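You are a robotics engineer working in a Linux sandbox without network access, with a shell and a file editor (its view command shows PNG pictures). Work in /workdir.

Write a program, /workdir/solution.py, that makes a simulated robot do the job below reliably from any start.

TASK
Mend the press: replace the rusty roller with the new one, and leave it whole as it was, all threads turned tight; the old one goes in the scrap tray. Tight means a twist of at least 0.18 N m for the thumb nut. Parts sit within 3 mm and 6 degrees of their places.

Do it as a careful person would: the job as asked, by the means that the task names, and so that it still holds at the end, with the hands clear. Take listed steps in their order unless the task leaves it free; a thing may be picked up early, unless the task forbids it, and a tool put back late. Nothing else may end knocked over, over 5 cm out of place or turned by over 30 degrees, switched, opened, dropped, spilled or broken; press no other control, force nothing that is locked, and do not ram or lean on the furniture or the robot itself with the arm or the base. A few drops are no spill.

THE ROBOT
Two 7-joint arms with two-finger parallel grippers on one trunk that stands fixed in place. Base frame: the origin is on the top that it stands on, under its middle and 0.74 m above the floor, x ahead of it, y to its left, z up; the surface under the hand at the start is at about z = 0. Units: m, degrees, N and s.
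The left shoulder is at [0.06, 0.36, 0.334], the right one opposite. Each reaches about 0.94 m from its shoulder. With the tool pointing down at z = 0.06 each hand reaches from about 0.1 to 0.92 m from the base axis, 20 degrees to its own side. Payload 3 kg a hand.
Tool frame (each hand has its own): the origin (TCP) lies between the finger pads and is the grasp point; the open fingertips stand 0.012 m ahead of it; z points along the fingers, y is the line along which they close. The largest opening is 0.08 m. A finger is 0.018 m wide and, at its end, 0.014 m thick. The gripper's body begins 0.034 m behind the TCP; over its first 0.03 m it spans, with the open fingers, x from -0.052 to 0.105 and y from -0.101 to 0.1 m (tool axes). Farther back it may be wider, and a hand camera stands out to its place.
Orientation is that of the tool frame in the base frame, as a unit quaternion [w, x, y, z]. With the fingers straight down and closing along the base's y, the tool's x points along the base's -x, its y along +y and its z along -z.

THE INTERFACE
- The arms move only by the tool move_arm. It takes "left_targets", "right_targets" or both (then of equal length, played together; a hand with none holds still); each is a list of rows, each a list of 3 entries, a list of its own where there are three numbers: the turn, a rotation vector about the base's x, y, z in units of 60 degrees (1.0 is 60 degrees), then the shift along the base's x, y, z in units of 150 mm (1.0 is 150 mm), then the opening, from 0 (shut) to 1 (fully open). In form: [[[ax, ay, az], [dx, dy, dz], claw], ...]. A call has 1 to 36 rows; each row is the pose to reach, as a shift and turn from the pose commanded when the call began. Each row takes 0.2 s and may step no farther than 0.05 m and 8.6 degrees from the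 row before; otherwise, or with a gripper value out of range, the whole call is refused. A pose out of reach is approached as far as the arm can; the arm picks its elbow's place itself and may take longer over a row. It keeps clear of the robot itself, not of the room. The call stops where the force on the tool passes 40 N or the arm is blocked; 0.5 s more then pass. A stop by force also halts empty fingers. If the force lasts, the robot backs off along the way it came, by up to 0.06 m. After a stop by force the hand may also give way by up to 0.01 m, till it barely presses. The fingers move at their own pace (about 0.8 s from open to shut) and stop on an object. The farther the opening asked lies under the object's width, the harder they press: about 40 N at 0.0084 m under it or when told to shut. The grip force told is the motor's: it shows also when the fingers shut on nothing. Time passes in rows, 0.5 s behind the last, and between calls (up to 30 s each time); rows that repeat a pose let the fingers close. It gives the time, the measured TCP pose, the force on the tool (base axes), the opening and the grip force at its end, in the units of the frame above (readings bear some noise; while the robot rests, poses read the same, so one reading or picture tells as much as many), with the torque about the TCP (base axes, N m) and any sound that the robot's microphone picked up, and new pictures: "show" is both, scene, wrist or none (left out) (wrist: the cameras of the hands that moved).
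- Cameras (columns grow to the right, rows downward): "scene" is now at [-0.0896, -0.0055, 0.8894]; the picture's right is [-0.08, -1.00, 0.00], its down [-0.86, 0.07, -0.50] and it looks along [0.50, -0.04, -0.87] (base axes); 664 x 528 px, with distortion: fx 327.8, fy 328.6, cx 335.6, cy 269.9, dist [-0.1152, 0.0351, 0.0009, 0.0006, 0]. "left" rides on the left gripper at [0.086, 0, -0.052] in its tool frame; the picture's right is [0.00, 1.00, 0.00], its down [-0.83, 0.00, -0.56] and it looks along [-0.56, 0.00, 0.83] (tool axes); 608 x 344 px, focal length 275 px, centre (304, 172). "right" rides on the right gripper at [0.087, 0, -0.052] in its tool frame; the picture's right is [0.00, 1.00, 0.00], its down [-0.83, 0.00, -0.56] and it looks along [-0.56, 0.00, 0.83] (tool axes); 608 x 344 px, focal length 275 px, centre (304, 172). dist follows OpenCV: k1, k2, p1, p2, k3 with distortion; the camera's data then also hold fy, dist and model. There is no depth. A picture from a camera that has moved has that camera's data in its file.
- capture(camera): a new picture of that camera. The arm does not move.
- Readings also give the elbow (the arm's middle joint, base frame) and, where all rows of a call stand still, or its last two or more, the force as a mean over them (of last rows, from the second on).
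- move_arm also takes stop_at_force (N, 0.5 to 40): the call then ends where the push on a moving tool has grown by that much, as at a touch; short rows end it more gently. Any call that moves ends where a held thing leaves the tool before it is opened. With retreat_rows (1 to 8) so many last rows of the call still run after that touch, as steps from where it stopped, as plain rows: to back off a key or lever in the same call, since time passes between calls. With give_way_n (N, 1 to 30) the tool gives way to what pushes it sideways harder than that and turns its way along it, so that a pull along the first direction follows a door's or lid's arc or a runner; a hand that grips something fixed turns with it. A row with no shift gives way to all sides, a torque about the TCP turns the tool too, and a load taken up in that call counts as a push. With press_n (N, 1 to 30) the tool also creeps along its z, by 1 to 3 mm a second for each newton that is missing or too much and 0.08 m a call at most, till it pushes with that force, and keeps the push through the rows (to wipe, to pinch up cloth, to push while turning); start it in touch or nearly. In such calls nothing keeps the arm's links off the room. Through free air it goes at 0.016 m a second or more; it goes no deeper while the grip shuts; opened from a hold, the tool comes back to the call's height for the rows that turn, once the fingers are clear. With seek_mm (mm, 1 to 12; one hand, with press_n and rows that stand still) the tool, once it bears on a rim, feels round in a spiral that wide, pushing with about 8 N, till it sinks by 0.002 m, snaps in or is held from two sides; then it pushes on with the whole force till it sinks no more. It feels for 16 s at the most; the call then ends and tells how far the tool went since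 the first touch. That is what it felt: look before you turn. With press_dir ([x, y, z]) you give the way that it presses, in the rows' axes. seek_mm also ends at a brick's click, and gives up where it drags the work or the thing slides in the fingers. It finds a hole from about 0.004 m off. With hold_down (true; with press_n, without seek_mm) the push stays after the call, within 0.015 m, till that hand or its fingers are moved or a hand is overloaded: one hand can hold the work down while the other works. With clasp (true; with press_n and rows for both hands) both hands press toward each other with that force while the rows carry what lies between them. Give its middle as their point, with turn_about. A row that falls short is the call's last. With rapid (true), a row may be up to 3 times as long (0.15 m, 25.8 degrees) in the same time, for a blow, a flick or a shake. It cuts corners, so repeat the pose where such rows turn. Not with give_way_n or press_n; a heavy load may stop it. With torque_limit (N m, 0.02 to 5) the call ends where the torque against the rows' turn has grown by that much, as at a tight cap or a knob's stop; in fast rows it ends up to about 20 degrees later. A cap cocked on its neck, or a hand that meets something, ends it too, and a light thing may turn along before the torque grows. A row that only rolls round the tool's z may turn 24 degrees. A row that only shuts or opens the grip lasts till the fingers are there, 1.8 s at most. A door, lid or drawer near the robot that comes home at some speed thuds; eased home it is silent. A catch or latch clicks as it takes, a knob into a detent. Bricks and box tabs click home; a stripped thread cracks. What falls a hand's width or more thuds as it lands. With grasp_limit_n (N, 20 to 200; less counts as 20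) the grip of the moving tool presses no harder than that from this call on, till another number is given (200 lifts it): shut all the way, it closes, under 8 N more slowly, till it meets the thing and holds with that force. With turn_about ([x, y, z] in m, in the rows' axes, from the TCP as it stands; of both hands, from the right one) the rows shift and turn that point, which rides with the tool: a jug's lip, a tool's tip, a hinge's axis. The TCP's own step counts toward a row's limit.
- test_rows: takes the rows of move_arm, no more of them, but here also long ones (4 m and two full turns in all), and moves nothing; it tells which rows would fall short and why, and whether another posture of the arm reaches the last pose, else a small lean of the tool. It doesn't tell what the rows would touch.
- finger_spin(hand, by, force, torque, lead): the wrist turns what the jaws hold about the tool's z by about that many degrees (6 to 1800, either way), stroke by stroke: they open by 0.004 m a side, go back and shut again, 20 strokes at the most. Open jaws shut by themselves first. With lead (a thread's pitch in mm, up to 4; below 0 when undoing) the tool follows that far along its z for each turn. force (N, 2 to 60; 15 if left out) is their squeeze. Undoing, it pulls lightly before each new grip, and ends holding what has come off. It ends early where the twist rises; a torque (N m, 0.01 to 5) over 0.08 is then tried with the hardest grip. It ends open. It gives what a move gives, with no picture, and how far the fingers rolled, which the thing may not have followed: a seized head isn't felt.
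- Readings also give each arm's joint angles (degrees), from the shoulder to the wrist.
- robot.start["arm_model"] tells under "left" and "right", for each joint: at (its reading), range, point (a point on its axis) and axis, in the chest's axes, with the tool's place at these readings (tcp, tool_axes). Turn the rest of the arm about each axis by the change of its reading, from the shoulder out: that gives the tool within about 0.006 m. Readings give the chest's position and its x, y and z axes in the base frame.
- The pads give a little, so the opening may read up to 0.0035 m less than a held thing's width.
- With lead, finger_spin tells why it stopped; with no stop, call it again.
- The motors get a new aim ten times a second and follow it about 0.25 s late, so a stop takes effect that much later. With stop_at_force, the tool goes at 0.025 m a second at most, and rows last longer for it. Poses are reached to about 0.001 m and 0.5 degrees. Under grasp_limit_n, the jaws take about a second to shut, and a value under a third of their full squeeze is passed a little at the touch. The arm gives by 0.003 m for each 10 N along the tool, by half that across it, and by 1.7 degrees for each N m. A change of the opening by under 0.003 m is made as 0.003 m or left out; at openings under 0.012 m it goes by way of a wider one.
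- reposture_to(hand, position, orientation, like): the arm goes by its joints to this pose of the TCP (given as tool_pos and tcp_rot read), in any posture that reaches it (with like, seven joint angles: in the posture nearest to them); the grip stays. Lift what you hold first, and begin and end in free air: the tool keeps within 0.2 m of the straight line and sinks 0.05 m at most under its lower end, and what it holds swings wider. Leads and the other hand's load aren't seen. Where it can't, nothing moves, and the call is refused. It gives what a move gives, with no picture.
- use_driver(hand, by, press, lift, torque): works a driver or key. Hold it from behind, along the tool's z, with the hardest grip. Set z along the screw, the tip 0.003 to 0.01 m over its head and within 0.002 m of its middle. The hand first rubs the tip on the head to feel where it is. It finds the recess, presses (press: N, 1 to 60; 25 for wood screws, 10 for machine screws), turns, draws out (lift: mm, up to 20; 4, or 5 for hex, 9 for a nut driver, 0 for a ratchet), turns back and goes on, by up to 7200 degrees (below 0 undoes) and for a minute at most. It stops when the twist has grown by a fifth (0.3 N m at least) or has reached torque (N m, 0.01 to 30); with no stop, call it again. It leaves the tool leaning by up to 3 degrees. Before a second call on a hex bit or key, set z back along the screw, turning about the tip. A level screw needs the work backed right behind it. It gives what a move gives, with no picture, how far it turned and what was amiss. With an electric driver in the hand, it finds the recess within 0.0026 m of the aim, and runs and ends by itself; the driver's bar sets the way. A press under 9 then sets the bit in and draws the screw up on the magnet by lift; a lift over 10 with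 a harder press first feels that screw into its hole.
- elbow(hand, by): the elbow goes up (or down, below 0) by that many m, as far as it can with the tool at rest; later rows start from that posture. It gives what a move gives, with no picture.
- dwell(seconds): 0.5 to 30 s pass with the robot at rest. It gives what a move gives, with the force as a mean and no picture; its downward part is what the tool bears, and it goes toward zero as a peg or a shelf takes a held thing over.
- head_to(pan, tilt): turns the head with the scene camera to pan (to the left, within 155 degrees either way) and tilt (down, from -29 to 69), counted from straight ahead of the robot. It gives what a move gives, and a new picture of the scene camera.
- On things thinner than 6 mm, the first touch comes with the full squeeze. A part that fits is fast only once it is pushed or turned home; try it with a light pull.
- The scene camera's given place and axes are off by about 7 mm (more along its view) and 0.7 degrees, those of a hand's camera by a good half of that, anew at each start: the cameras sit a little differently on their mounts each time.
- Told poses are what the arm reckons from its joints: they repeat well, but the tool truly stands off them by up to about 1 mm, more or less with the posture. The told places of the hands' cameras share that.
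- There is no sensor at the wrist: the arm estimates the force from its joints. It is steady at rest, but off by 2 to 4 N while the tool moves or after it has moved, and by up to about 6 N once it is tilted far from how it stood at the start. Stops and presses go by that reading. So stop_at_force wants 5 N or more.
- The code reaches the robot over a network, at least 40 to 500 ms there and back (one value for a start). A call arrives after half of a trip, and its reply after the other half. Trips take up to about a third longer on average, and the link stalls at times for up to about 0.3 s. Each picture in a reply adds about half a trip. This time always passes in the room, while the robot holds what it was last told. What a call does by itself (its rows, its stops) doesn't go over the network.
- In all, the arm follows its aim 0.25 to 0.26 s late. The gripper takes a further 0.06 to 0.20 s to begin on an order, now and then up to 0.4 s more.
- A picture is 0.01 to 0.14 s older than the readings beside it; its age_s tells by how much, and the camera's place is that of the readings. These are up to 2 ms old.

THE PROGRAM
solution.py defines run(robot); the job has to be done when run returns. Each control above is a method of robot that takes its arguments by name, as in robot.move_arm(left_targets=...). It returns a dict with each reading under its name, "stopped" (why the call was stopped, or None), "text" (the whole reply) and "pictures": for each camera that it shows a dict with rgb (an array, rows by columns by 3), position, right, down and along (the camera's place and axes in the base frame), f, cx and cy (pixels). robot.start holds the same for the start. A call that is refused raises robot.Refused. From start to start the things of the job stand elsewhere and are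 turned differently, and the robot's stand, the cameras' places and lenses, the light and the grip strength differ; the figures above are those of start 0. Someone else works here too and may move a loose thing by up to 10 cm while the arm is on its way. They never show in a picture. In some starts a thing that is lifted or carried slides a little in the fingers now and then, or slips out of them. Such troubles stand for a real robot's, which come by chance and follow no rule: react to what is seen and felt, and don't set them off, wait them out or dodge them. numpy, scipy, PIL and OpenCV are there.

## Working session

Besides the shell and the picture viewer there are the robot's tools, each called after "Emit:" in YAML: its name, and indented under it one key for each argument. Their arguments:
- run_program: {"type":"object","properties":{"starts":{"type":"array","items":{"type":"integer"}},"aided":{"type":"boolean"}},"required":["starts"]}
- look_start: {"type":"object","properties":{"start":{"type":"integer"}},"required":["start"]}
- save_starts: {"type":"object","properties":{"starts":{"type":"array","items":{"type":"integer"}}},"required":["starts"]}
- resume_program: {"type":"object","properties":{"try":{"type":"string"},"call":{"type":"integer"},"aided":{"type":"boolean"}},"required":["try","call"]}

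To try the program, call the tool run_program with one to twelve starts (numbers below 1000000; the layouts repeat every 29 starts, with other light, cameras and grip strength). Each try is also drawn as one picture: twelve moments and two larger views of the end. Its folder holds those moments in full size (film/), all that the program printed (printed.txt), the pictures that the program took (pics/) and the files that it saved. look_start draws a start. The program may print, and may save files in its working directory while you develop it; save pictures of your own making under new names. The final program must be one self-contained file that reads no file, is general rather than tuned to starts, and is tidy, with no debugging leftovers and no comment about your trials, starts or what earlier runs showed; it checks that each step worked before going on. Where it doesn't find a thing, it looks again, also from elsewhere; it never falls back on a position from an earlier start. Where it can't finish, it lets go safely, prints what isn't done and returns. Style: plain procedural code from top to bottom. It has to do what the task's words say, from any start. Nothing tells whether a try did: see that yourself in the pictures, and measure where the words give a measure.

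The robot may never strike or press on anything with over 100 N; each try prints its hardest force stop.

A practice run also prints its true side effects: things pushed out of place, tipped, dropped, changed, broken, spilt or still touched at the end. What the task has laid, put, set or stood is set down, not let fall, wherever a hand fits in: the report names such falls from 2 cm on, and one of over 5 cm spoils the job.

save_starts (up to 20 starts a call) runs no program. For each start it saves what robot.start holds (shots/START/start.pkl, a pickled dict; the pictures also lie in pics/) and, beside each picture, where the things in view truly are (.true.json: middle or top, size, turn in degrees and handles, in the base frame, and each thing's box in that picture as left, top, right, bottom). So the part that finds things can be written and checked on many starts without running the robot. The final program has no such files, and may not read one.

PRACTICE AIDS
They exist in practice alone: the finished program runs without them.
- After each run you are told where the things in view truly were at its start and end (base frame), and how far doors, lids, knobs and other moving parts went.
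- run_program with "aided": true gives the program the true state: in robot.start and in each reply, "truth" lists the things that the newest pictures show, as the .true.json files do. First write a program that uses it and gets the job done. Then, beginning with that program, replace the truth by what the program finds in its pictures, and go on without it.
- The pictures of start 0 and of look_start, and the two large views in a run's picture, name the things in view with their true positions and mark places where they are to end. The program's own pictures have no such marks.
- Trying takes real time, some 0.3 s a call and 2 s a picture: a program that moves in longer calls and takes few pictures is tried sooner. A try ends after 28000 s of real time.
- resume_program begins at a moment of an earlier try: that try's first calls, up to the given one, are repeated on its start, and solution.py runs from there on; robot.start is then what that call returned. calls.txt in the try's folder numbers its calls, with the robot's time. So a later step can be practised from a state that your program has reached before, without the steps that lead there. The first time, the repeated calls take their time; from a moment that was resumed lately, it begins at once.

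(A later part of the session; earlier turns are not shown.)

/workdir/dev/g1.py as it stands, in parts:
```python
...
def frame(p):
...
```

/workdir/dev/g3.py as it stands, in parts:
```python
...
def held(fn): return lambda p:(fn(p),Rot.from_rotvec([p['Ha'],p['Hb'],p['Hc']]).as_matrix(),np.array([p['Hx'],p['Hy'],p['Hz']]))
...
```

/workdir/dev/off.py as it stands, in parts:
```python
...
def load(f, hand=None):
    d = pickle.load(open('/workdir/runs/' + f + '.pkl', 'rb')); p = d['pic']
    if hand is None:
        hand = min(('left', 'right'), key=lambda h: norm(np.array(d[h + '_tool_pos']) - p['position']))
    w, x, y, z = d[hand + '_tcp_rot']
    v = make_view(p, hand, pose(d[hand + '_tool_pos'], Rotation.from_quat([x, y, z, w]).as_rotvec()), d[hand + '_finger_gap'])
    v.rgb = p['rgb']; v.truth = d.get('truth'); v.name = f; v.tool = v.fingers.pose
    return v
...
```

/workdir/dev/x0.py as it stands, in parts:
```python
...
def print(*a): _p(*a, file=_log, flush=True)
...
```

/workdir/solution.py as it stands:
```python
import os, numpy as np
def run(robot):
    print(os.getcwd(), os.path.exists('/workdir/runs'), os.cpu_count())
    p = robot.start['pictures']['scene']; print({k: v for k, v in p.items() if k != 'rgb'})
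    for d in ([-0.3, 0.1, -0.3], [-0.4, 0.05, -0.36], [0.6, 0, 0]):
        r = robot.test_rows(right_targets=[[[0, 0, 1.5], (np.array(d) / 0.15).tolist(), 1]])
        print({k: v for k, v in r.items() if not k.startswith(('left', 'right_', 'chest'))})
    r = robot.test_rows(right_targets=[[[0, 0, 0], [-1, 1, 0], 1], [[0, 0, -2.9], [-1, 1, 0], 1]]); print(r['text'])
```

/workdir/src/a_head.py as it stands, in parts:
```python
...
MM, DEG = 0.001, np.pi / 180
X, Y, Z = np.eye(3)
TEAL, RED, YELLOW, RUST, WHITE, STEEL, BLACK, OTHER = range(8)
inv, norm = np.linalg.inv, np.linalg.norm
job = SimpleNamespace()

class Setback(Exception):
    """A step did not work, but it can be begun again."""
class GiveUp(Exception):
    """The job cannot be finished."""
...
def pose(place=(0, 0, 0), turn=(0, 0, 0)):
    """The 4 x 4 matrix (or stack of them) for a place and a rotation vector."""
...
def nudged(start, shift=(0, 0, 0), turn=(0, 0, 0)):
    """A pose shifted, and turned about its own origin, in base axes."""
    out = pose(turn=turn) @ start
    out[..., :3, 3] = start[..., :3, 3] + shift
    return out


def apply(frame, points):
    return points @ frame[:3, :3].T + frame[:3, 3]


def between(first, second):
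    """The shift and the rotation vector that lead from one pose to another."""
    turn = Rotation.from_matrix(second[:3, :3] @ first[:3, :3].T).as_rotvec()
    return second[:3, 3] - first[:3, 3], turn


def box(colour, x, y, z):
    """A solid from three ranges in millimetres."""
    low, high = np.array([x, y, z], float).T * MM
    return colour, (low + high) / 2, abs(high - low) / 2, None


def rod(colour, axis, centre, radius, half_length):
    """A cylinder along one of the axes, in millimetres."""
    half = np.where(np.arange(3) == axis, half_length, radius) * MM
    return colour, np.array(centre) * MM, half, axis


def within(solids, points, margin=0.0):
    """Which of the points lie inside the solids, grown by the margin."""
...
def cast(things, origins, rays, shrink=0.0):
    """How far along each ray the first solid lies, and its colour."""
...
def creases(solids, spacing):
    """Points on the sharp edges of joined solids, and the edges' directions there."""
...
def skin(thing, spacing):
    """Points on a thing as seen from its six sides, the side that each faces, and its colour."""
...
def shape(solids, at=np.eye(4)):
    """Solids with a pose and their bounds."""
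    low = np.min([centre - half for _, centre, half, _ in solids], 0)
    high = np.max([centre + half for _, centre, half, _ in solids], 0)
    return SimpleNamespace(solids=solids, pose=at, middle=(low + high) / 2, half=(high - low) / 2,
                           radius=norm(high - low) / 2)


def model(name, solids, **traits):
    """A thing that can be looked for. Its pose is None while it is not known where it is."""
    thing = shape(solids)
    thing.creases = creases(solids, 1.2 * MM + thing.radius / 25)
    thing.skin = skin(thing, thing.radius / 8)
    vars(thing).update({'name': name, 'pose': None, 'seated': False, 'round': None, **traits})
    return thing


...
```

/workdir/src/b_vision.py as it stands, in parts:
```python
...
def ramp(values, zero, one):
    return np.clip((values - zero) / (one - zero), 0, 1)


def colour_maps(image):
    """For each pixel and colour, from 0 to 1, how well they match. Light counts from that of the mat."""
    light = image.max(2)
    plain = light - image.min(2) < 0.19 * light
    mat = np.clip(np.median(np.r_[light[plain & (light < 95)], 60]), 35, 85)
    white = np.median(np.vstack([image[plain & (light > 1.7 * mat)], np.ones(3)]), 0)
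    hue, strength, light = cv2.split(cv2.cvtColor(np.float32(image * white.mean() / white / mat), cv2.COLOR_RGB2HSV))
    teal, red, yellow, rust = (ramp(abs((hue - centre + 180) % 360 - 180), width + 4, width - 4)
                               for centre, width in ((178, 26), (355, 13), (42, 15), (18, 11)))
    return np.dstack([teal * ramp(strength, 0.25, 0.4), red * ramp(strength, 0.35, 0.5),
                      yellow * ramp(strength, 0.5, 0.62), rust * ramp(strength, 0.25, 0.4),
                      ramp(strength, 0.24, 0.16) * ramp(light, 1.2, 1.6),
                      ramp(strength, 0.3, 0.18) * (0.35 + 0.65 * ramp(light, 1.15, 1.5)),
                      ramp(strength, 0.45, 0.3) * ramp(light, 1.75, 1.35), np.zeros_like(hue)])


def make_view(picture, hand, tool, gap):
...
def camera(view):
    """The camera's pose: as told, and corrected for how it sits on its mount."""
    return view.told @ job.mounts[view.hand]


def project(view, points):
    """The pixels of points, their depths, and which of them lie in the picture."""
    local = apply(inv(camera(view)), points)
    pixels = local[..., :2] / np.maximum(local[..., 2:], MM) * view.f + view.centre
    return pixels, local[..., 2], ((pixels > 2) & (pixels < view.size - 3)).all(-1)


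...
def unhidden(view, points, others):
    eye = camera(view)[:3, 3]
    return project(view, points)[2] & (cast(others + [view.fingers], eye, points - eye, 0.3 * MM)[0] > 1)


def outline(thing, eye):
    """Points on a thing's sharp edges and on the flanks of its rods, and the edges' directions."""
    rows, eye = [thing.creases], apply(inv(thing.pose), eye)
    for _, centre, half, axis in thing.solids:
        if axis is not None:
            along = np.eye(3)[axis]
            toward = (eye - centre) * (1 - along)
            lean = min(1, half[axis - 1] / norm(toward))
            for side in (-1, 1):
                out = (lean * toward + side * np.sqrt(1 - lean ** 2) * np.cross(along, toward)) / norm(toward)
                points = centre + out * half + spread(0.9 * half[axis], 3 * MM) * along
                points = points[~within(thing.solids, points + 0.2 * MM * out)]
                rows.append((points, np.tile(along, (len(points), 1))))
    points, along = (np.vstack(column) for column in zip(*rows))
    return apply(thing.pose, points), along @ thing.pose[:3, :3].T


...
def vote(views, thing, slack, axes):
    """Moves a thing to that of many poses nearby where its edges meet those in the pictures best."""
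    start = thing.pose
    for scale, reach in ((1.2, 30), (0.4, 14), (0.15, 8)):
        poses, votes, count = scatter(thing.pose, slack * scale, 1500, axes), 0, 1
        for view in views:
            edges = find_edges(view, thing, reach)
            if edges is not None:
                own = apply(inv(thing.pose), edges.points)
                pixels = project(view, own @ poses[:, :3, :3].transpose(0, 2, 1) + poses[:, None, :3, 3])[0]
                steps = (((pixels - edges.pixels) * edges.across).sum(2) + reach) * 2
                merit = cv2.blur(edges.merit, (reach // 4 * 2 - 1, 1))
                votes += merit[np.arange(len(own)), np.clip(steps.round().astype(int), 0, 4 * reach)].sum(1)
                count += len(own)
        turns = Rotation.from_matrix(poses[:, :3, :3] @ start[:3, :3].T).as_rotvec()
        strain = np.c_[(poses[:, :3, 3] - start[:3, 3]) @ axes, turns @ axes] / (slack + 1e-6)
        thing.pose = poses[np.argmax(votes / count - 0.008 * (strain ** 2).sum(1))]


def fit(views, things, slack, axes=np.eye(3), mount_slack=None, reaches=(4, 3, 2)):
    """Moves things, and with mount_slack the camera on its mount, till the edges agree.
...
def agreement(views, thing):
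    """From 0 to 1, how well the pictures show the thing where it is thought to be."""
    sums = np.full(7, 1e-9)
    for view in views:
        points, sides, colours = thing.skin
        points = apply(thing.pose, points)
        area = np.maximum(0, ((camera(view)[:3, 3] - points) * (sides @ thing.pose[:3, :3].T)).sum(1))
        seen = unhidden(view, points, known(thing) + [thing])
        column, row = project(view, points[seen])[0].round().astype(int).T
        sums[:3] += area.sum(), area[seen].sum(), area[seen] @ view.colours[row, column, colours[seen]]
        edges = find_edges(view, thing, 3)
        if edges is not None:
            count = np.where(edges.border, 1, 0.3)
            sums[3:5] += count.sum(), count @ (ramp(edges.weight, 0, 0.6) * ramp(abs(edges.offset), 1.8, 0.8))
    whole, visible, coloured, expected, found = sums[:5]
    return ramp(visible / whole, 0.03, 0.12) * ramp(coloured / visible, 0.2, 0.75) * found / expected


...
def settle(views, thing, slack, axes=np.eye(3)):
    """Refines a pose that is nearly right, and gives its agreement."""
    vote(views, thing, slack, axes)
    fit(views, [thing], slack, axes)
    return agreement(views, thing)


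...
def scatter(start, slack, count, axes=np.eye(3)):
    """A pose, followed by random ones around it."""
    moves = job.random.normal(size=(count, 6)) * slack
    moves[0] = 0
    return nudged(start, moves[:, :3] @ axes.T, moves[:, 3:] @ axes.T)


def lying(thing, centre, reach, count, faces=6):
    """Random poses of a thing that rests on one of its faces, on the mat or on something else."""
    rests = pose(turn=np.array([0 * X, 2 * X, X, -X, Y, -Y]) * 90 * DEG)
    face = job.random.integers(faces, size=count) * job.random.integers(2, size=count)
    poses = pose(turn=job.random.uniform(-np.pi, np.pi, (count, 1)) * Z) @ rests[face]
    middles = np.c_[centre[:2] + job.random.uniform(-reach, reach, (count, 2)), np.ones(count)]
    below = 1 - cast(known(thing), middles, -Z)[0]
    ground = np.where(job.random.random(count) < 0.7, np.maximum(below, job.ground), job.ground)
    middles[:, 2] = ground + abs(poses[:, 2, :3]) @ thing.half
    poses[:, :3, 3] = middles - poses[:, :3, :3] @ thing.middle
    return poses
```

View /workdir/v/m.png

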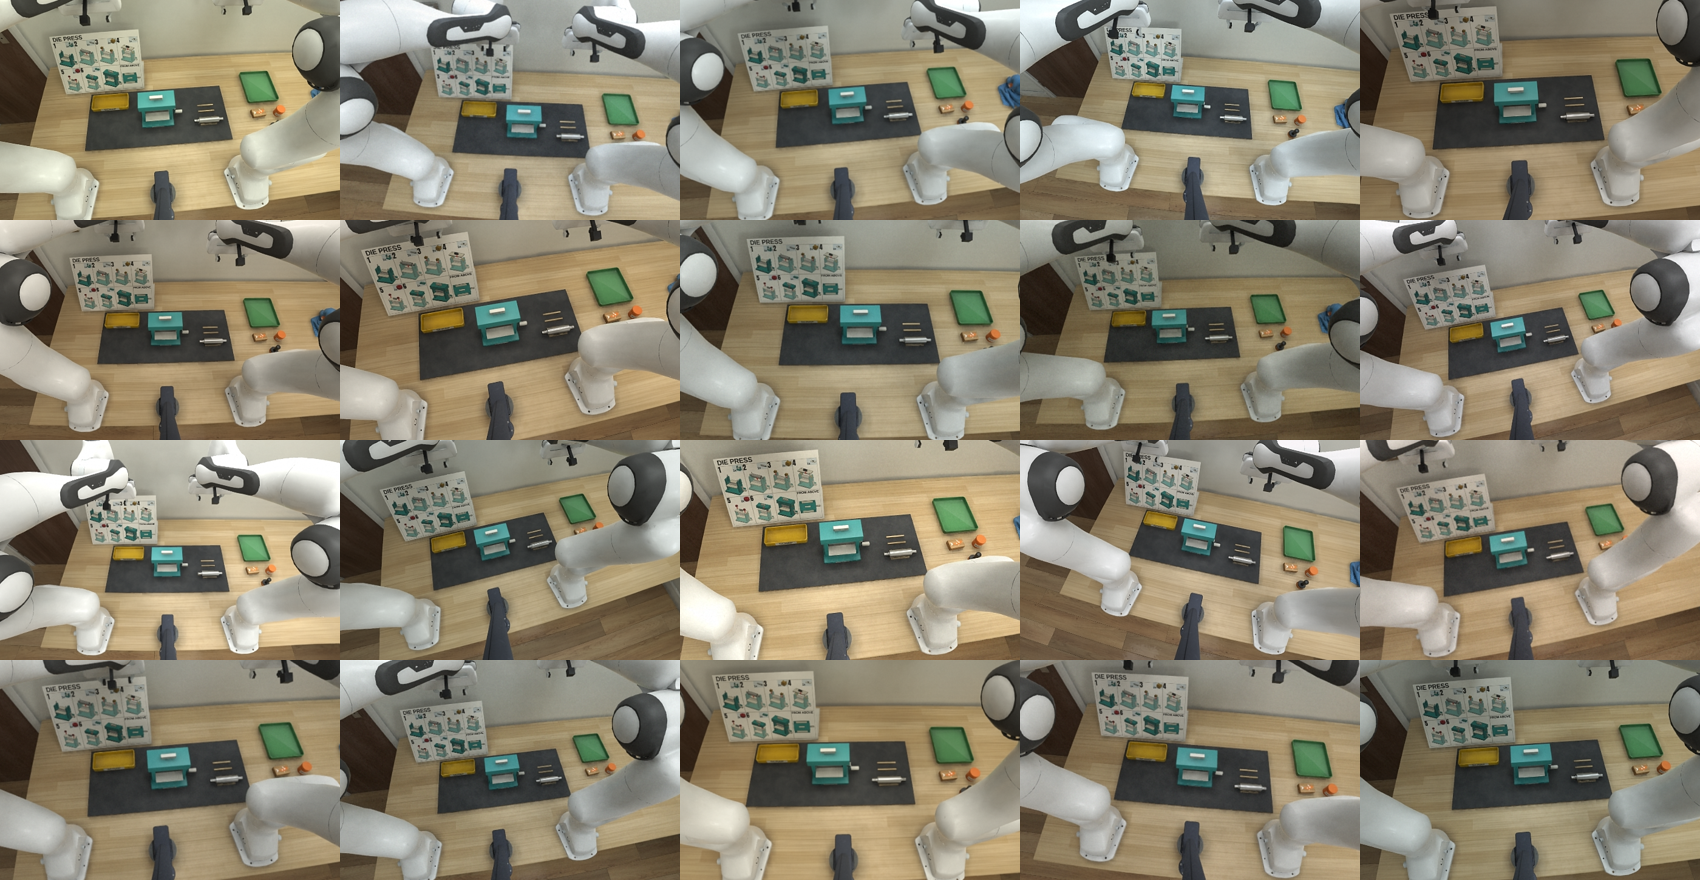

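```bash
cd /workdir; cp -r src dev/src_old; python3 - <<'EOF'
import re
a = open('src/a_head.py').read()
a = a.replace("""TEAL, RED, YELLOW, RUST, WHITE, STEEL, BLACK, OTHER = range(8)
inv, norm = np.linalg.inv, np.linalg.norm
""", """TEAL, RED, YELLOW, RUST, WHITE, STEEL, BLACK, WOOD, OTHER = range(9)
SIDES = {'right': -1, 'left': 1}
MAT = 9 * MM        # thickness of the mat on the table
CELL = 4 * MM       # grid of the table's map
HOVER = 0.06        # height from which a thing is looked at before it is taken
TIGHT = 0.3         # N m

# By how much three shifts and three turns may be off.
FLAT = np.array([4 * MM, 4 * MM, 0, 0, 0, 4 * DEG])
FREE = np.array([4 * MM] * 3 + [6 * DEG] * 3)
HELD = np.array([1.5 * MM, 0.5 * MM, 3 * MM, 0.5 * DEG, 3 * DEG, 0.5 * DEG])
MOUNT = np.array([5 * MM] * 3 + [0.6 * DEG] * 3)

inv, norm = np.linalg.inv, np.linalg.norm
""")
a = a.replace("""def apply(frame, points):
    return points @ frame[:3, :3].T + frame[:3, 3]
""", """def apply(frame, points):
    \"\"\"Points carried by a pose, or by each of a stack of poses.\"\"\"
    return points @ frame[..., :3, :3].swapaxes(-1, -2) + (frame[:, None, :3, 3] if frame.ndim > 2 else frame[:3, 3])
""")
i = a.index('def model(name, solids, **traits):')
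a = a[:i] + '''def model(name, solids, round_about=None, **traits):
    """A thing that can be looked for. Its pose is None while it is unseen or sits on the press.

    round_about is the axis of a round thing; twins are the turns after which it looks the same.
    """
    thing = shape(solids, None)
    thing.name, thing.round_about, thing.lost, thing.seated = name, round_about, False, False
    thing.creases = creases(solids, 1.2 * MM + thing.radius / 25)
    thing.skin = skin(shape(solids), thing.radius / 8)
    thing.twins = pose(turn=[0 * Z, np.pi * Z])
    if round_about is not None:
        spins = pose(turn=np.arange(360)[:, None] * DEG * np.eye(3)[round_about])
        thing.twins = (thing.twins[:, None] @ spins).reshape(-1, 4, 4)
    vars(thing).update({'faces': 1, **traits})
    return thing


def centre(thing):
    return apply(thing.pose, thing.middle)


def nearest(thing, place, like):
    """Of the poses in which a thing looks the same as at place, the one that is turned most like another."""
    options = place @ thing.twins
    return options[np.einsum('nij,ij->n', options[:, :3, :3], like[:3, :3]).argmax()]


def apart(thing, first, second):
    """By how much two poses of a thing differ at its far ends."""
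    shift, turn = between(first, nearest(thing, second, first))
    return norm(shift) + thing.radius * norm(turn)


# ---------------------------------------------------------------- the things of the job

def part(name, solids, seat, grip, jaws, width, rim, entry=0, faces=6, **traits):
    """A removable part, in millimetres and degrees.

    seat: its place on the press. grip, jaws: the height on it where the tool centre goes, and the
    hand's turn there. width: how wide it is between the fingers. rim: how far over its seat it can
    first touch the press on its way down. entry: how far over its seat it comes to rest unscrewed.
    faces: on how many sides it can lie.
    """
    return model(name, solids, seat=pose(np.array(seat) * MM), grip=grip * MM, jaws=jaws * DEG, width=width * MM,
                 rim=rim * MM, entry=entry * MM, faces=faces, **traits)


def roller(name, colour):
    solids = [rod(colour, 1, (0, 0, 0), 15.9, 46.5), rod(STEEL, 1, (0, 0, 0), 10, 52.3),
              rod(STEEL, 1, (0, 0, 0), 7.3, 68.8)]
    return part(name, solids, (0, 0, 93), 3, 90, 32, 40, faces=1, round_about=1)


def press_model():
    """The press with the parts that sit on it."""
    solids = [box(TEAL, (-60, 60), (-74.5, 74.5), (0, 11.5)), rod(STEEL, 1, (0, 0, 56), 15.7, 50),
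              rod(STEEL, 1, (0, -76, 56), 4, 9), box(STEEL, (-6, 6), (-89, -84), (20, 62)),
              rod(WHITE, 1, (0, -105, 26), 7, 14)]
    for s in (-1, 1):
        solids += [box(TEAL, (-32, 32), (53 * s, 67 * s), (11.5, 85.5)),
                   box(TEAL, (8, 32), (53 * s, 67 * s), (85.5, 122)),
                   box(TEAL, (-32, -8), (53 * s, 67 * s), (85.5, 122)),
                   box(WHITE, (18 * s, 58 * s), (-53, 53), (68, 71)),
                   rod(STEEL, 2, (20 * s, 60 * s, 133), 3, 11)]
    solids += [(colour, middle + thing.seat[:3, 3], half, axis)
               for thing in job.parts if thing.seated for colour, middle, half, axis in thing.solids]
    return model('press', solids)


def make_things():
    cover = [box(TEAL, (-37.5, 37.5), (-77.5, 77.5), (0, 32)), box(WHITE, (-7, 7), (-27.5, 27.5), (32, 50))]
    plate = [box(WHITE, (-32, 32), (-72, 72), (0, 8)), box(BLACK, (-6.5, 6.5), (-18.5, 18.5), (8, 26))]
    nut = [rod(RED, 2, (0, 0, 10), 13.3, 6), rod(STEEL, 2, (0, 0, 2), 7, 2)]
    block = [box(YELLOW, (-7.5, 7.5), (-7.5, 7.5), (0, 22))]
    block += [box(YELLOW, (-12, 12), (7.5 * s, 10.3 * s), (5.5, 22)) for s in (-1, 1)]
    tray = [box(YELLOW, (-40, 40), (-90, 90), (0, 4))]
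    tray += [box(YELLOW, (37 * s, 40 * s), (-90, 90), (4, 28)) for s in (-1, 1)]
    tray += [box(YELLOW, (-37, 37), (87 * s, 90 * s), (4, 28)) for s in (-1, 1)]
    job.cover = part('cover', cover, (0, 0, 122), 46, 90, 14, 25, seated=True)
    job.plate = part('top plate', plate, (0, 0, 122.5), 21.5, 90, 14, 22, seated=True)
    job.nuts = [part(f'{side} thumb nut', nut, (20 * s, 60 * s, 130), 16, 90, 27, 14, entry=6, round_about=2,
                     seated=True) for side, s in SIDES.items()]
    job.blocks = [part(f'{side} bearing block', block, (0, 60 * s, 100), 23, 0, 21, 23, seated=True)
                  for side, s in SIDES.items()]
    job.old, job.new = roller('rusty roller', RUST), roller('new roller', STEEL)
    job.old.seated = True
    job.parts = [job.cover, job.plate, *job.nuts, *job.blocks, job.old, job.new]
    job.press, job.tray = press_model(), model('scrap tray', tray)


def set_seated(thing, seated):
    """Makes a part a piece of the press, or a thing of its own again."""
    thing.seated, thing.pose = seated, None if seated else job.press.pose @ thing.seat
    vars(job.press).update(vars(press_model()), pose=job.press.pose)


def known(*besides):
    """The loose things whose places are known."""
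    return [thing for thing in [job.press, job.tray, *job.parts]
            if thing.pose is not None and not any(thing is other for other in besides)]


def fingers(tool, gap):
    """The two fingers, as far as they can hide something from the hand's camera."""
    g = gap / 2 / MM
    pads = [box(BLACK, (-11, 11), (g * s, (g + 16) * s), (-40, 13)) for s in (-1, 1)]
    links = [box(WHITE, (-12, 12), ((g + 8) * s, (g + 40) * s), (-50, -4)) for s in (-1, 1)]
    return shape(pads + links, tool)


def hand_points(gap):
    """Points on the fingers, the gripper's body and its camera, in the tool frame."""
    g = gap / 2 / MM
    solids = [box(OTHER, (-52, 40), (-101, 101), (-100, -34)), box(OTHER, (40, 108), (-30, 30), (-75, -34))]
    for s in (-1, 1):
        solids += [box(OTHER, (-9, 9), (g * s, (g + 14) * s), (-10, 12)),
                   box(OTHER, (-10, 10), (g * s, (g + 26) * s), (-34, -10))]
    grids = [np.meshgrid(*(np.linspace(-h, h, int(h / 0.006) + 2) for h in half[:2]), [-half[2], half[2]])
             for _, _, half, _ in solids]
    return np.vstack([solid[1] + np.reshape(grid, (3, -1)).T for solid, grid in zip(solids, grids)])
'''
# 'centre' becomes a function, so solids name their middle differently
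head, tail = a[:a.index('def model(')], a[a.index('def model('):]
head = re.sub(r'\bcentre\b', 'middle', head)
open('src/a_head.py', 'w').write(head + tail)

b = open('src/b_vision.py').read()
b = b.replace("""    teal, red, yellow, rust = (ramp(abs((hue - centre + 180) % 360 - 180), width + 4, width - 4)
                               for centre, width in ((178, 26), (355, 13), (42, 15), (18, 11)))""",
"""    teal, red, yellow, rust, wood = (ramp(abs((hue - middle + 180) % 360 - 180), width + 4, width - 4)
                                     for middle, width in ((178, 26), (355, 13), (42, 15), (18, 11), (38, 18)))""")
b = b.replace("""ramp(strength, 0.45, 0.3) * ramp(light, 1.75, 1.35), np.zeros_like(hue)])""",
"""ramp(strength, 0.45, 0.3) * ramp(light, 1.75, 1.35),
                      wood * ramp(strength, 0.18, 0.26) * ramp(light, 1.1, 1.5), np.zeros_like(hue)])""")
b = b.replace("for _, centre, half, axis in thing.solids:", "for _, middle, half, axis in thing.solids:").replace("(eye - centre)", "(eye - middle)").replace("points = centre + out", "points = middle + out")
b = b.replace("project(view, own @ poses[:, :3, :3].transpose(0, 2, 1) + poses[:, None, :3, 3])[0]", "project(view, apply(poses, own))[0]")
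b = b.replace("""    sums = np.full(7, 1e-9)
    for view in views:
        points, sides""", """    inner = apply(thing.pose, thing.middle + thing.half / 2 * [[1, 1, 0], [1, -1, 0], [-1, 1, 0], [-1, -1, 0]])
    if any(within(other.solids, apply(inv(other.pose), inner)).sum() > 2 for other in known(thing)):
        return 0
    sums = np.full(5, 1e-9)
    for view in views:
        points, sides""").replace("sums[3:5] +=", "sums[3:] +=").replace("= sums[:5]", "= sums")
i = b.index('def lying(')
b = b[:i] + '''def lying(thing, place, reach, count):
    """Random poses near a place, of a thing that rests on one of its faces: on the mat, or on something."""
    rests = pose(turn=np.array([0 * X, 2 * X, X, -X, Y, -Y]) * 90 * DEG)
    face = job.random.integers(thing.faces, size=count) * job.random.integers(2, size=count)
    poses = pose(turn=job.random.uniform(-np.pi, np.pi, (count, 1)) * Z) @ rests[face]
    middles = np.c_[place[:2] + job.random.uniform(-reach, reach, (count, 2)), np.ones(count)]
    ground, below = on_map(job.floor, middles), 1 - cast(known(thing), middles, -Z)[0]
    middles[:, 2] = np.where(job.random.random(count) < 0.7, np.maximum(below, ground), ground)
    poses[:, :3, 3] = middles + (abs(poses[:, 2, :3]) @ thing.half)[:, None] * Z - poses[:, :3, :3] @ thing.middle
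    return poses


# ---------------------------------------------------------------- the map of the table

def blank_map():
    job.cells = np.mgrid[-0.2:1.0:CELL, -0.9:0.9:CELL, 0:1][..., 0].transpose(1, 2, 0)
    job.bare, job.open = np.zeros((2, *job.cells.shape[:2]), bool)
    job.floor = job.clutter = np.full(job.cells.shape[:2], MAT)


def on_map(layer, points):
    index = ((points[..., :2] - job.cells[0, 0, :2]) / CELL).round().astype(int)
    index = np.clip(index, 0, np.array(layer.shape) - 1)
    return layer[index[..., 0], index[..., 1]]


def depth_in(region):
    """For each cell of a region, how far it lies from the region's edge."""
    return cv2.distanceTransform(np.uint8(region), cv2.DIST_L2, 5) * CELL


def map_table(views):
    """Notes where the pictures show bare mat or table. Whatever covers the rest may be steep and tall."""
    ground = job.press.pose[2, 3]
    points = job.cells.reshape(-1, 3) + ground * Z
    for view in views:
        seen = unhidden(view, points, known())
        column, row = project(view, points[seen])[0].round().astype(int).T
        job.bare.flat[np.flatnonzero(seen)[view.colours[row, column, BLACK] > 0.6]] = True
        job.open.flat[np.flatnonzero(seen)[view.colours[row, column, WOOD] > 0.6]] = True
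    covered = tops() > -np.inf
    count, labels = cv2.connectedComponents(np.uint8(depth_in(job.bare | covered) > 2 * CELL))
    mat = np.zeros(labels.shape, np.uint8)
    cv2.fillConvexPoly(mat, cv2.convexHull(cv2.findNonZero(np.uint8(labels == on_map(labels, centre(job.press))))), 1)
    mat = depth_in(mat == 0) <= 2 * CELL
    job.bare &= mat
    job.floor = np.where(mat, ground, ground - MAT)
    job.clutter = job.floor + np.clip(2 * (depth_in(~(mat | job.open)) - CELL), 0, 0.26)


def tops(*besides):
    """For each cell, the height of the known thing that stands there."""
    return 1 - cast(known(*besides), job.cells.reshape(-1, 3) + Z, -Z)[0].reshape(job.cells.shape[:2])


def skyline(*besides):
    return np.maximum(tops(*besides), job.clutter)


def clash(tools, gap, heights):
    """For each of a stack of tool poses, how deep the hand would reach into what stands on the table."""
    points = apply(tools, hand_points(gap))
    return (on_map(heights, points) - points[..., 2]).max(1)
'''
open('src/b_vision.py', 'w').write(b)
EOF
cat > src/c_motion.py <<'EOF'


# ---------------------------------------------------------------- moving

def call(control, **arguments):
    """Works a control that gives readings. Tells why it stopped, if it did."""
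    try:
        job.reply = getattr(job.robot, control)(**arguments)
    except job.robot.Refused as refusal:
        raise Setback(f'{control} was refused: {refusal}')
    return job.reply['stopped']


def reading(name):
    return job.reply[f'{job.hand}_{name}']


def measured():
    w, x, y, z = reading('tcp_rot')
    return pose(reading('tool_pos'), Rotation.from_quat([x, y, z, w]).as_rotvec())


def aim(place, yaw=0.0, pitch=0.0):
    """A tool pose with the fingers down, leaning about the line of the jaws and turned about the vertical."""
    return pose(place, yaw * Z) @ pose(turn=(np.pi + pitch) * Y)


def from_shoulder(place, hand):
    return place[..., :2] - job.shoulders[hand][:2]


def in_range(place, hand):
    distance = norm(from_shoulder(place, hand), axis=-1)
    return (distance > 0.29) & (distance < 0.8)


def easy_yaw(place):
    """The hand's turn at which the wrist stands in the middle of its range."""
    away = from_shoulder(place, job.hand)
    return np.arctan2(away[..., 1], away[..., 0]) - SIDES[job.hand] * 45 * DEG


def twist(tool):
    """How far the wrist is turned from the middle of its range."""
    yaw = np.arctan2(-tool[..., 0, 1], tool[..., 1, 1])
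    return (yaw - easy_yaw(tool[..., :3, 3]) + np.pi) % (2 * np.pi) - np.pi


def course(goal):
    """The shift, lean and turn about the vertical that lead to a pose within the wrist's range."""
    swing = twist(goal) + easy_yaw(goal[:3, 3]) - twist(job.tool) - easy_yaw(job.tool[:3, 3])
    return *between(job.tool, nudged(goal, turn=-swing * Z)), swing


def part_way(start, way, shares):
    shift, lean, swing = way
    return [nudged(nudged(start, share * shift, share * lean), turn=share * swing * Z) for share in shares]


def targets(path):
    """Tool poses as the rows of a call."""
    return {f'{job.hand}_targets': [[(turn / (60 * DEG)).tolist(), (shift / 0.15).tolist(), job.opening / 0.08]
                                    for shift, turn in (between(job.tool, tool) for tool in path)]}


def reachable(goal):
    rows = targets(part_way(job.tool, course(goal), (0.25, 0.5, 0.75, 1)))
    return 'row 4' not in job.robot.test_rows(**rows)['text']


def move(path, **options):
    """Plays tool poses and keeps track of the commanded pose and of the held thing. Tells if it touched."""
    way = path[-1][:3, 3] - job.tool[:3, 3]
    stopped = call('move_arm', **targets(path), **options) or ''
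    shift, turn = between(path[-1], measured())
    if 'as much as was asked' in stopped:
        job.tool = nudged(path[-1], way * (shift @ way) / (way @ way))
    elif stopped or norm(shift) > 4 * MM or norm(turn) > 3 * DEG:
        job.tool = measured()
    else:
        job.tool = nudged(path[-1], 0.25 * shift, 0.25 * turn)
    if job.held:
        thing = job.held
        thing.pose = measured() @ job.hold
        if 'left the tool' in stopped or reading('finger_gap') < 0.5 * job.span:
            job.held, thing.lost = None, True
            raise Setback(f'the {thing.name} slipped out of the fingers')
    if stopped and 'stop_at_force' not in options:
        raise Setback(f'the hand met something: {stopped}')
    return bool(stopped)


def line(goal):
    """Goes straight to a pose through free air, starting and ending softly."""
    start, way = job.tool, course(goal)
    rows = 1.5 * max(norm(way[0]) / (0.035 if job.held else 0.047), (norm(way[1]) + abs(way[2])) / (8.2 * DEG))
    legs = int(rows / 27) + 1
    times = np.linspace(0, 1, int(rows / legs) + 3)[1:]
    for leg in range(legs):
        move(part_way(start, way, (leg + times ** 2 * (3 - 2 * times)) / legs))


def touch(shift, force=6, pace=3 * MM):
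    """Shifts the hand slowly till it meets something. Tells whether it did."""
    legs = int(norm(shift) / pace / 35) + 1
    shares = np.linspace(0, 1, int(norm(shift) / pace / legs) + 2)[1:, None] / legs
    return any(move([nudged(job.tool, step) for step in shares * shift], stop_at_force=force) for _ in range(legs))


def hang(tool):
    """How far the fingers or the held thing reach below the tool centre."""
    if not job.held:
        return 0.015
    return max(0.015, tool[2, 3] - apply(tool @ job.hold, job.held.creases[0])[:, 2].min())


def travel(goal):
    """Goes up, across over all that is known to stand in the way, and down."""
    start, way = job.tool, goal[:2, 3] - job.tool[:2, 3]
    if norm(way) > 0.01 or norm(between(start, goal)[1]) > 8 * DEG:
        level = max(start[2, 3], goal[2, 3], 0 if job.held else 0.22)
        for thing in known(job.held):
            off = centre(thing)[:2] - start[:2, 3]
            if norm(off - way * np.clip(off @ way / (way @ way + 1e-9), 0, 1)) < thing.radius + 0.1:
                top = centre(thing)[2] + abs(thing.pose[2, :3]) @ thing.half
                level = max(level, top + max(hang(start), hang(goal)) + 0.015)
        for corner in (start, goal):
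            if corner[2, 3] < level - 3 * MM:
                line(nudged(corner, (level - corner[2, 3]) * Z))
    line(goal)


def set_jaws(opening):
    job.opening = opening
    move([job.tool] * 3)


def spin(degrees, lead, **options):
    """Turns a thumb nut stroke by stroke. Tells why it stopped, if it did."""
    stopped = call('finger_spin', hand=job.hand, by=degrees, lead=lead, **options) or ''
    job.tool, job.opening = measured(), reading('finger_gap')
    return stopped


def take_hand(hand):
    job.hand = hand
    job.tool, job.opening = measured(), min(0.08, reading('finger_gap'))


def rest():
    """Takes the hand in use out of the way."""
    travel(aim((0.35, 0.55 * SIDES[job.hand], 0.4)))
EOF
cat > src/d_look.py <<'EOF'


# ---------------------------------------------------------------- looking for things

def look():
    picture = job.robot.capture(camera=job.hand)['pictures'][job.hand]
    return make_view(picture, job.hand, measured(), reading('finger_gap'))


def look_at(target, stands):
    """Pictures of a place from stands (turn of the wrist and lean in degrees, distance), or from near them."""
    views, heights = [], cv2.dilate(skyline(job.held), np.ones((9, 9)))
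    if not job.held:
        job.opening = 0.08
    for turn, pitch, distance in stands:
        turns = sorted(range(-135, 136, 15), key=lambda other: abs(other - turn))
        for farther, other in ((farther, other) for farther in (0, 0.07, 0.14) for other in turns[:9]):
            tool = aim(target, easy_yaw(target) + other * DEG, pitch * DEG)
            tool = tool @ pose(-np.array([0.086, 0, -0.052]) - (distance + farther) * np.array([-0.56, 0, 0.83]))
            free = clash(tool[None], 0.08, heights)[0] < -hang(tool)
            if free and abs(twist(tool)) < 140 * DEG and reachable(tool):
                travel(tool)
                views.append(look())
                break
    if not views:
        raise Setback('the hand cannot get a view')
    return views


def teal_places(picture):
    """Where the largest teal patches of a scene picture lie, taken at half the press's height."""
    image = cv2.GaussianBlur(picture['rgb'].astype(np.float32), (0, 0), 0.7)
    _, _, stats, middles = cv2.connectedComponentsWithStats(np.uint8(colour_maps(image)[..., TEAL] > 0.5))
    lens = np.array([[picture['f'], 0, picture['cx']], [0, picture.get('fy', picture['f']), picture['cy']], Z])
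    places = []
    for k in 1 + np.argsort(-stats[1:, cv2.CC_STAT_AREA])[:2]:
        right, down = cv2.undistortPoints(middles[k].reshape(1, 1, 2), lens, picture.get('dist')).ravel()
        ray = right * picture['right'] + down * picture['down'] + picture['along']
        place = picture['position'] + ray * (0.11 - picture['position'][2]) / ray[2]
        if ray[2] < 0 and in_range(place, job.hand):
            places.append(place)
    return places


def calibrate(place):
    """Finds the press near a place, and from it how the hand's camera sits. Gives the pictures if that worked."""
    press, former, mount = job.press, job.press.pose, job.mounts[job.hand]
    views = look_at(place * (1, 1, 0) + (press.middle[2] + 0.06) * Z,
                    [(-90, 0, 0.2), (0, -20, 0.22), (0, 30, 0.26), (90, 0, 0.2)])
    search(views[:1], press, lying(press, place, 0.07, 15000), 2 * FLAT)
    first, places = press.pose, []
    for view in views:
        search([view], press, scatter(first, FLAT * (3, 3, 0, 0, 0, 0.6), 600), FLAT, tries=1)
        places.append(press.pose[:3, 3])
    press.pose = nudged(first, np.mean(places, 0) - first[:3, 3])
    fit(views, [press], FLAT + (0, 0, MM, 0, 0, 0), mount_slack=MOUNT, reaches=(20, 14, 10, 7, 5))
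    fit(views, [press], FLAT + (0, 0, MM, 0, 0, 0), mount_slack=MOUNT, reaches=(4, 3, 2, 2))
    options, qualities = press.pose @ press.twins, []
    for press.pose in options:
        qualities.append(agreement(views, press))
    press.pose = options[np.argmax(qualities)]
    if len(views) > 2 and min(agreement([view], press) for view in views) > 0.4:
        return views
    press.pose, job.mounts[job.hand] = former, mount
    return None


def find_press():
    """Looks round with the head for the press, then measures it with the hand's camera."""
    for pan, tilt in ((0, 62), (0, 62), (30, 55), (-30, 55), (0, 40)):
        call('head_to', pan=pan, tilt=tilt)
        for place in teal_places(job.reply['pictures']['scene']):
            views = calibrate(place)
            if views:
                return views
        rest()
    raise GiveUp('the press is nowhere to be seen')


def use_hand_for(*places):
    """Changes to the other hand if only that reaches the places."""
    other, = set(SIDES) - {job.hand}
    if all(in_range(place[:3, 3], job.hand) for place in places):
        return
    if all(in_range(place[:3, 3], other) for place in places) or not in_range(places[0][:3, 3], job.hand):
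        rest()
        take_hand(other)
        if not calibrate(job.press.pose[:3, 3]):
            rest()
            find_press()


def find(thing):
    """Looks for a thing where it was last, then all over the table, and measures it from two sides."""
    last = job.press.pose if thing.pose is None else thing.pose
    slack = FLAT if thing is job.press else FREE
    around = [(0, -0.2), (0, 0.2), (-0.15, 0), (0.15, 0), (0.1, -0.45), (0, 0.45), (0.25, -0.25)]
    places = [last[:3, 3]] * 2 + [apply(job.press.pose, np.array([u, v, 0])) for u, v in around] + [last[:3, 3]]
    for k, place in enumerate(places):
        place = place * (1, 1, 0) + 0.04 * Z
        views = look_at(place, [(60 * (-1) ** k, 20, 0.34 - 0.04 * (k % 2))])
        guesses = lying(thing, place, 0.16 if k == 0 else 0.27, 40000)
        if hasattr(thing, 'seat'):
            raised = pose(np.linspace(0, thing.rim, 8)[:, None] * Z)
            guesses = np.vstack([guesses, raised @ job.press.pose @ thing.seat])
        if search(views, thing, guesses, slack, tries=8) > 0.2:
            views = look_at(centre(thing), [(side, 5, 0.15 + thing.radius) for side in (-75, 75)])
            guesses = np.vstack([lying(thing, centre(thing), 0.03, 8000), scatter(thing.pose, slack, 300)])
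            search(views, thing, guesses, slack, tries=10)
            fit(views, [thing], slack)
            if agreement(views, thing) > 0.42:
                thing.pose, thing.lost = nearest(thing, thing.pose, last), False
                return
        thing.pose = last
    raise GiveUp(f'the {thing.name} is nowhere to be seen')


def still_there(thing, view):
    """Brings a resting thing's pose up to date, and tells whether it lay where it was thought to lie."""
    before = thing.pose
    quality, settled = settle([view], thing, FLAT), thing.pose
    guesses = scatter(before, np.array([0.05, 0.05, 0, 0, 0, 15 * DEG]), 5000)
    if search([view], thing, guesses, FLAT, tries=3) < max(0.4, quality + 0.08):
        thing.pose = settled if quality > 0.4 else before
        if quality > 0.4 and apart(thing, before, settled) < 8 * MM:
            return True
    thing.pose = nearest(thing, thing.pose, before)
    find(thing)
    return False


def check_hold(view, ignore=0.0):
    """Measures how the held thing sits in the fingers; a change under ignore is taken for noise."""
    thing, tool = job.held, measured()
    for slack in (HELD, 2.5 * HELD):
        thing.pose = tool @ job.hold
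        if settle([view], thing, slack, tool[:3, :3]) > 0.4:
            if apart(thing, tool @ job.hold, thing.pose) > ignore:
                job.hold = inv(tool) @ thing.pose
            break
    thing.pose = tool @ job.hold


def survey():
    """Finds the press, the scrap tray and the new roller, and maps the free places around them."""
    views = find_press()
    wide = [view for side in (-0.2, 0.2) for view in look_at(apply(job.press.pose, side * Y), [(0, 25, 0.4)])]
    map_table(views + wide)
    for thing in (job.tray, job.new):
        if search(wide, thing, lying(thing, job.press.pose[:3, 3], 0.36, 80000), FLAT, tries=8) < 0.4:
            thing.pose = None
            find(thing)
        thing.pose = nearest(thing, thing.pose, job.press.pose)
EOF
cat > src/e_task.py <<'EOF'


# ---------------------------------------------------------------- taking and putting

def opening_for(thing):
    return thing.width + (8 if thing.round_about == 1 else 14) * MM


def best_hold(thing, place, destination):
    """The thing's pose in the tool frame for the grip that best suits its place and its destination."""
    turns = np.arange(0, 360, 15 if thing.round_about == 2 else 180) * DEG
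    grips = np.array([aim(thing.grip * Z, thing.jaws + turn) for turn in turns])
    heights = skyline(thing)
    cost = (twist(place @ grips) / (130 * DEG)) ** 4
    for margin in () if thing.seated else (1, 3):
        grown = cv2.dilate(heights, np.ones((margin, margin)))
        cost += 10 / margin ** 2 * ramp(clash(place @ grips, opening_for(thing), grown), 0, 0.02) ** 0.5
    if destination is not None and thing.round_about != 2:
        cost += (twist(destination @ grips) / (150 * DEG)) ** 4
    for grip in grips[np.argsort(cost)]:
        if reachable(place @ grip):
            return inv(grip)
    raise Setback(f'the hand cannot get at the {thing.name}')


def reach_for(thing, destination):
    """Hovers over a part till it is seen to lie still, and lowers the open fingers round it."""
    for _ in range(5):
        if thing.lost:
            find(thing)
        place = job.press.pose @ thing.seat if thing.seated else thing.pose
        use_hand_for(place, *([] if destination is None else [destination]))
        hold, job.opening = best_hold(thing, place, destination), opening_for(thing)
        travel(nudged(place @ inv(hold), HOVER * Z))
        if still_there(job.press if thing.seated else thing, look()):
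            break
    else:
        raise Setback(f'the {thing.name} does not lie still')
    if thing.seated:
        set_seated(thing, False)
    tool = thing.pose @ inv(hold)
    line(nudged(tool, 0.035 * Z))
    for _ in range(2):
        touch(tool[:3, 3] - job.tool[:3, 3], 8, 4.5 * MM)
        if job.tool[2, 3] < tool[2, 3] + 3 * MM:
            return hold
    thing.lost = True
    raise Setback(f'the fingers met something on their way to the {thing.name}')


def on_stud(thing):
    """Whether the thing is a thumb nut that sits on its stud."""
    x, y, z = thing.pose[:3, 3] - (job.press.pose @ thing.seat)[:3, 3]
    return thing.entry > 0 and np.hypot(x, y) < 4 * MM and z < thing.rim - 2 * MM


def unscrew(nut):
    for _ in range(6):
        if 'come off' in spin(-720, -1.0, force=30, torque=0.6):
            return
        line(aim(job.tool[:3, 3], easy_yaw(job.tool[:3, 3])))
    nut.lost = True
    raise Setback(f'the {nut.name} does not come off')


def lift(height):
    """Raises the hand straight up, giving way where the held thing binds."""
    level = job.tool[2, 3] + height
    for _ in range(4):
        aside = (measured()[:3, 3] - job.tool[:3, 3]) * (1, 1, 0)
        if not touch(aside + (level - job.tool[2, 3]) * Z, 14, 4.5 * MM):
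            return
    raise Setback('the hand is caught')


def take(thing, destination=None):
    """Grips a part, unscrews it if need be, and lifts it clear."""
    hold = reach_for(thing, destination)
    if on_stud(thing):
        unscrew(thing)
    set_jaws(0)
    if abs(reading('finger_gap') - thing.width) > 4 * MM:
        thing.lost = True
        set_jaws(opening_for(thing))
        raise Setback(f'the fingers did not get the {thing.name}')
    job.held, job.hold, job.span = thing, hold, reading('finger_gap')
    lift(thing.rim + 5 * MM)
    check_hold(look())


def release():
    """Lets go, and backs off far enough to see the thing."""
    thing, job.held = job.held, None
    set_jaws(job.span + opening_for(thing) - thing.width)
    lift(0.03)
    line(nudged(job.tool, (HOVER - 0.03) * Z))


def set_down(place):
    """Lowers the held thing to a place till it bears, and lets go."""
    thing = job.held
    travel(nudged(place @ inv(job.hold), 0.03 * Z))
    check_hold(look())
    line(nudged(place @ inv(job.hold), 0.025 * Z))
    for _ in range(2):
        touch((place[2, 3] - thing.pose[2, 3] - 8 * MM) * Z)
        if thing.pose[2, 3] > place[2, 3] + 3 * MM:
            check_hold(look())
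        if thing.pose[2, 3] < place[2, 3] + 4 * MM:
            thing.pose = nudged(place, (thing.pose[:3, 3] - place[:3, 3]) * (1, 1, 0))
            release()
            return
    job.bare &= norm(job.cells[..., :2] - place[:2, 3], axis=2) > 0.03
    lift(0.02)
    raise Setback(f'something lies under the {thing.name}')


def parking(thing):
    """A free place on the mat for the held thing, near the press and with room for the hand."""
    room = depth_in(job.bare & (tops(thing) == -np.inf))
    heights = cv2.dilate(skyline(thing), np.ones((7, 7)))
    spots = job.cells[::2, ::2][(room[::2, ::2] > thing.half[0]) & in_range(job.cells[::2, ::2], job.hand)]
    spots = spots + (job.press.pose[2, 3] + thing.half[2] - thing.middle[2]) * Z
    turned = job.press.pose @ pose(turn=np.arange(4)[:, None] * 90 * DEG * Z)
    places = np.vstack([nudged(np.tile(each, (len(spots), 1, 1)), spots - each[:3, 3]) for each in turned])
    tools = places @ inv(job.hold)
    footprint = np.mgrid[-1:1:5j, -1:1:9j, 0:1].reshape(3, -1).T * thing.half
    clearance = on_map(room, apply(places, footprint)).min(1)
    merit = np.minimum(clearance, 0.028) - 0.04 * norm(places[:, :2, 3] - job.press.pose[:2, 3], axis=1)
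    merit -= 0.01 * (twist(tools) / (130 * DEG)) ** 4
    free = np.flatnonzero((clearance > CELL) & (abs(twist(tools)) < 140 * DEG))
    free = free[clash(tools[free], opening_for(thing), heights) < 2 * MM]
    for k in free[np.argsort(-merit[free])][:400:20]:
        if reachable(tools[k]):
            return places[k]
    raise GiveUp(f'there is no free place for the {thing.name}')


def park():
    thing = job.held
    set_down(parking(thing))
    still_there(thing, look())


def sink(thing, level):
    """Lowers the held part till it bears, going along with what guides it. Gives its height over the level."""
    aside, height = 0 * Z, thing.pose[2, 3] - level
    for _ in range(5):
        touch(aside - (height + 6 * MM) * Z)
        before, height = height, thing.pose[2, 3] - level
        if height > 2.5 * MM:
            check_hold(look(), ignore=2 * MM)
            height = thing.pose[2, 3] - level
        if height < 2.5 * MM or height > before - MM or thing.rim - 6 * MM < height + thing.entry < thing.rim + 2 * MM:
            break
        aside = 1.5 * (measured()[:3, 3] - job.tool[:3, 3]) * (1, 1, 0)
    return height


def line_up(thing):
    """Brings the held part over its seat, measures both again where they can be seen, and gives the seat."""
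    for _ in range(4):
        seat = job.press.pose @ thing.seat
        if thing.round_about == 2 or abs(twist(seat @ inv(job.hold))) > 150 * DEG:
            seat = nearest(thing, seat, aim(seat[:3, 3], easy_yaw(seat[:3, 3])) @ job.hold)
        clear = centre(job.press)[2] + job.press.half[2] + thing.half[2] - thing.middle[2] + 0.012
        travel(nudged(seat @ inv(job.hold), (clear - seat[2, 3]) * Z))
        view, before = look(), job.press.pose
        check_hold(view)
        x, _, z = job.hold[:3, 3]
        if abs(x) > 4 * MM or abs(z - thing.grip - 2 * MM) > 5 * MM or abs(job.hold[0, 2]) > 8 * DEG:
            raise Setback(f'the {thing.name} sits badly in the fingers')
        hides_press = thing.half[0] > 0.02
        if hides_press or still_there(job.press, view):
            return job.press.pose @ inv(before) @ seat
    raise Setback('the press does not stand still')


def insert(thing):
    """Feels the held part into its seat. Each miss makes the offsets near it less likely."""
    lever = thing.half[1]
    for _ in range(2):
        seat = line_up(thing)
        scale = job.random.choice([1, 1, 2], (600, 1))
        offsets = job.random.normal(size=(600, 3)) * scale * (MM, MM, 0.4 * DEG * lever)
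        offsets[0], belief = 0, np.ones(600)
        catches = np.exp(-(norm(offsets[:, None] - offsets, axis=2) / MM) ** 2)
        for attempt in range(14):
            x, y, turn = offsets[(catches @ belief).argmax() if attempt else 0]
            over = nudged(seat, (x, y, thing.rim + 3 * MM), turn / lever * Z) @ inv(job.hold)
            line(nudged(over, max(0, job.tool[2, 3] - over[2, 3]) * Z))
            height = sink(thing, seat[2, 3] + thing.entry)
            if height < 2.5 * MM:
                return
            shift, turn = between(seat, thing.pose)
            belief *= 1 - 0.85 * np.exp(-(norm(offsets - (*shift[:2], turn[2] * lever), axis=1) / MM) ** 2)
            lift(max(2 * MM, thing.rim + 3 * MM - thing.entry - height))
    raise Setback(f'the {thing.name} does not go in')


def tighten(nut):
    """Screws the held nut down till the twist rises, and checks that it has come down on the plate."""
    job.held = None
    seat, height = job.press.pose @ nut.seat, nut.entry
    for _ in range(6):
        stopped = spin(720, 1.0, torque=TIGHT)
        place = job.tool[:3, 3] * (1, 1, 0) + (seat[2, 3] + nut.grip) * Z
        line(aim(place + max(0, height - 2 * MM) * Z, easy_yaw(place)))
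        nut.pose = nudged(seat, max(0, height - 2 * MM) * Z)
        view = look()
        settle([view], nut, np.array([0.7 * MM, 0.7 * MM, 2 * MM, 0, 0, 0]))
        height = nut.pose[2, 3] - seat[2, 3]
        if 'torque asked' in stopped:
            break
    lift(0.03)
    line(nudged(job.tool, (HOVER - 0.03) * Z))
    if 'torque asked' not in stopped or height > 2 * MM:
        raise Setback(f'the {nut.name} did not screw down')


# ---------------------------------------------------------------- the steps of the job

def take_off(thing):
    take(thing)
    park()


def in_tray(thing):
    return (abs(apply(inv(job.tray.pose), centre(thing)) - job.tray.middle) < (0.03, 0.04, 0.015)).all()


def scrap(thing):
    if thing.lost:
        find(thing)
    if thing.seated or not in_tray(thing):
        take(thing, nearest(job.tray, job.tray.pose, job.press.pose))
        for _ in range(4):
            bed = nearest(thing, job.tray.pose @ pose(0.02 * Z), aim(0 * Z, easy_yaw(centre(job.tray))) @ job.hold)
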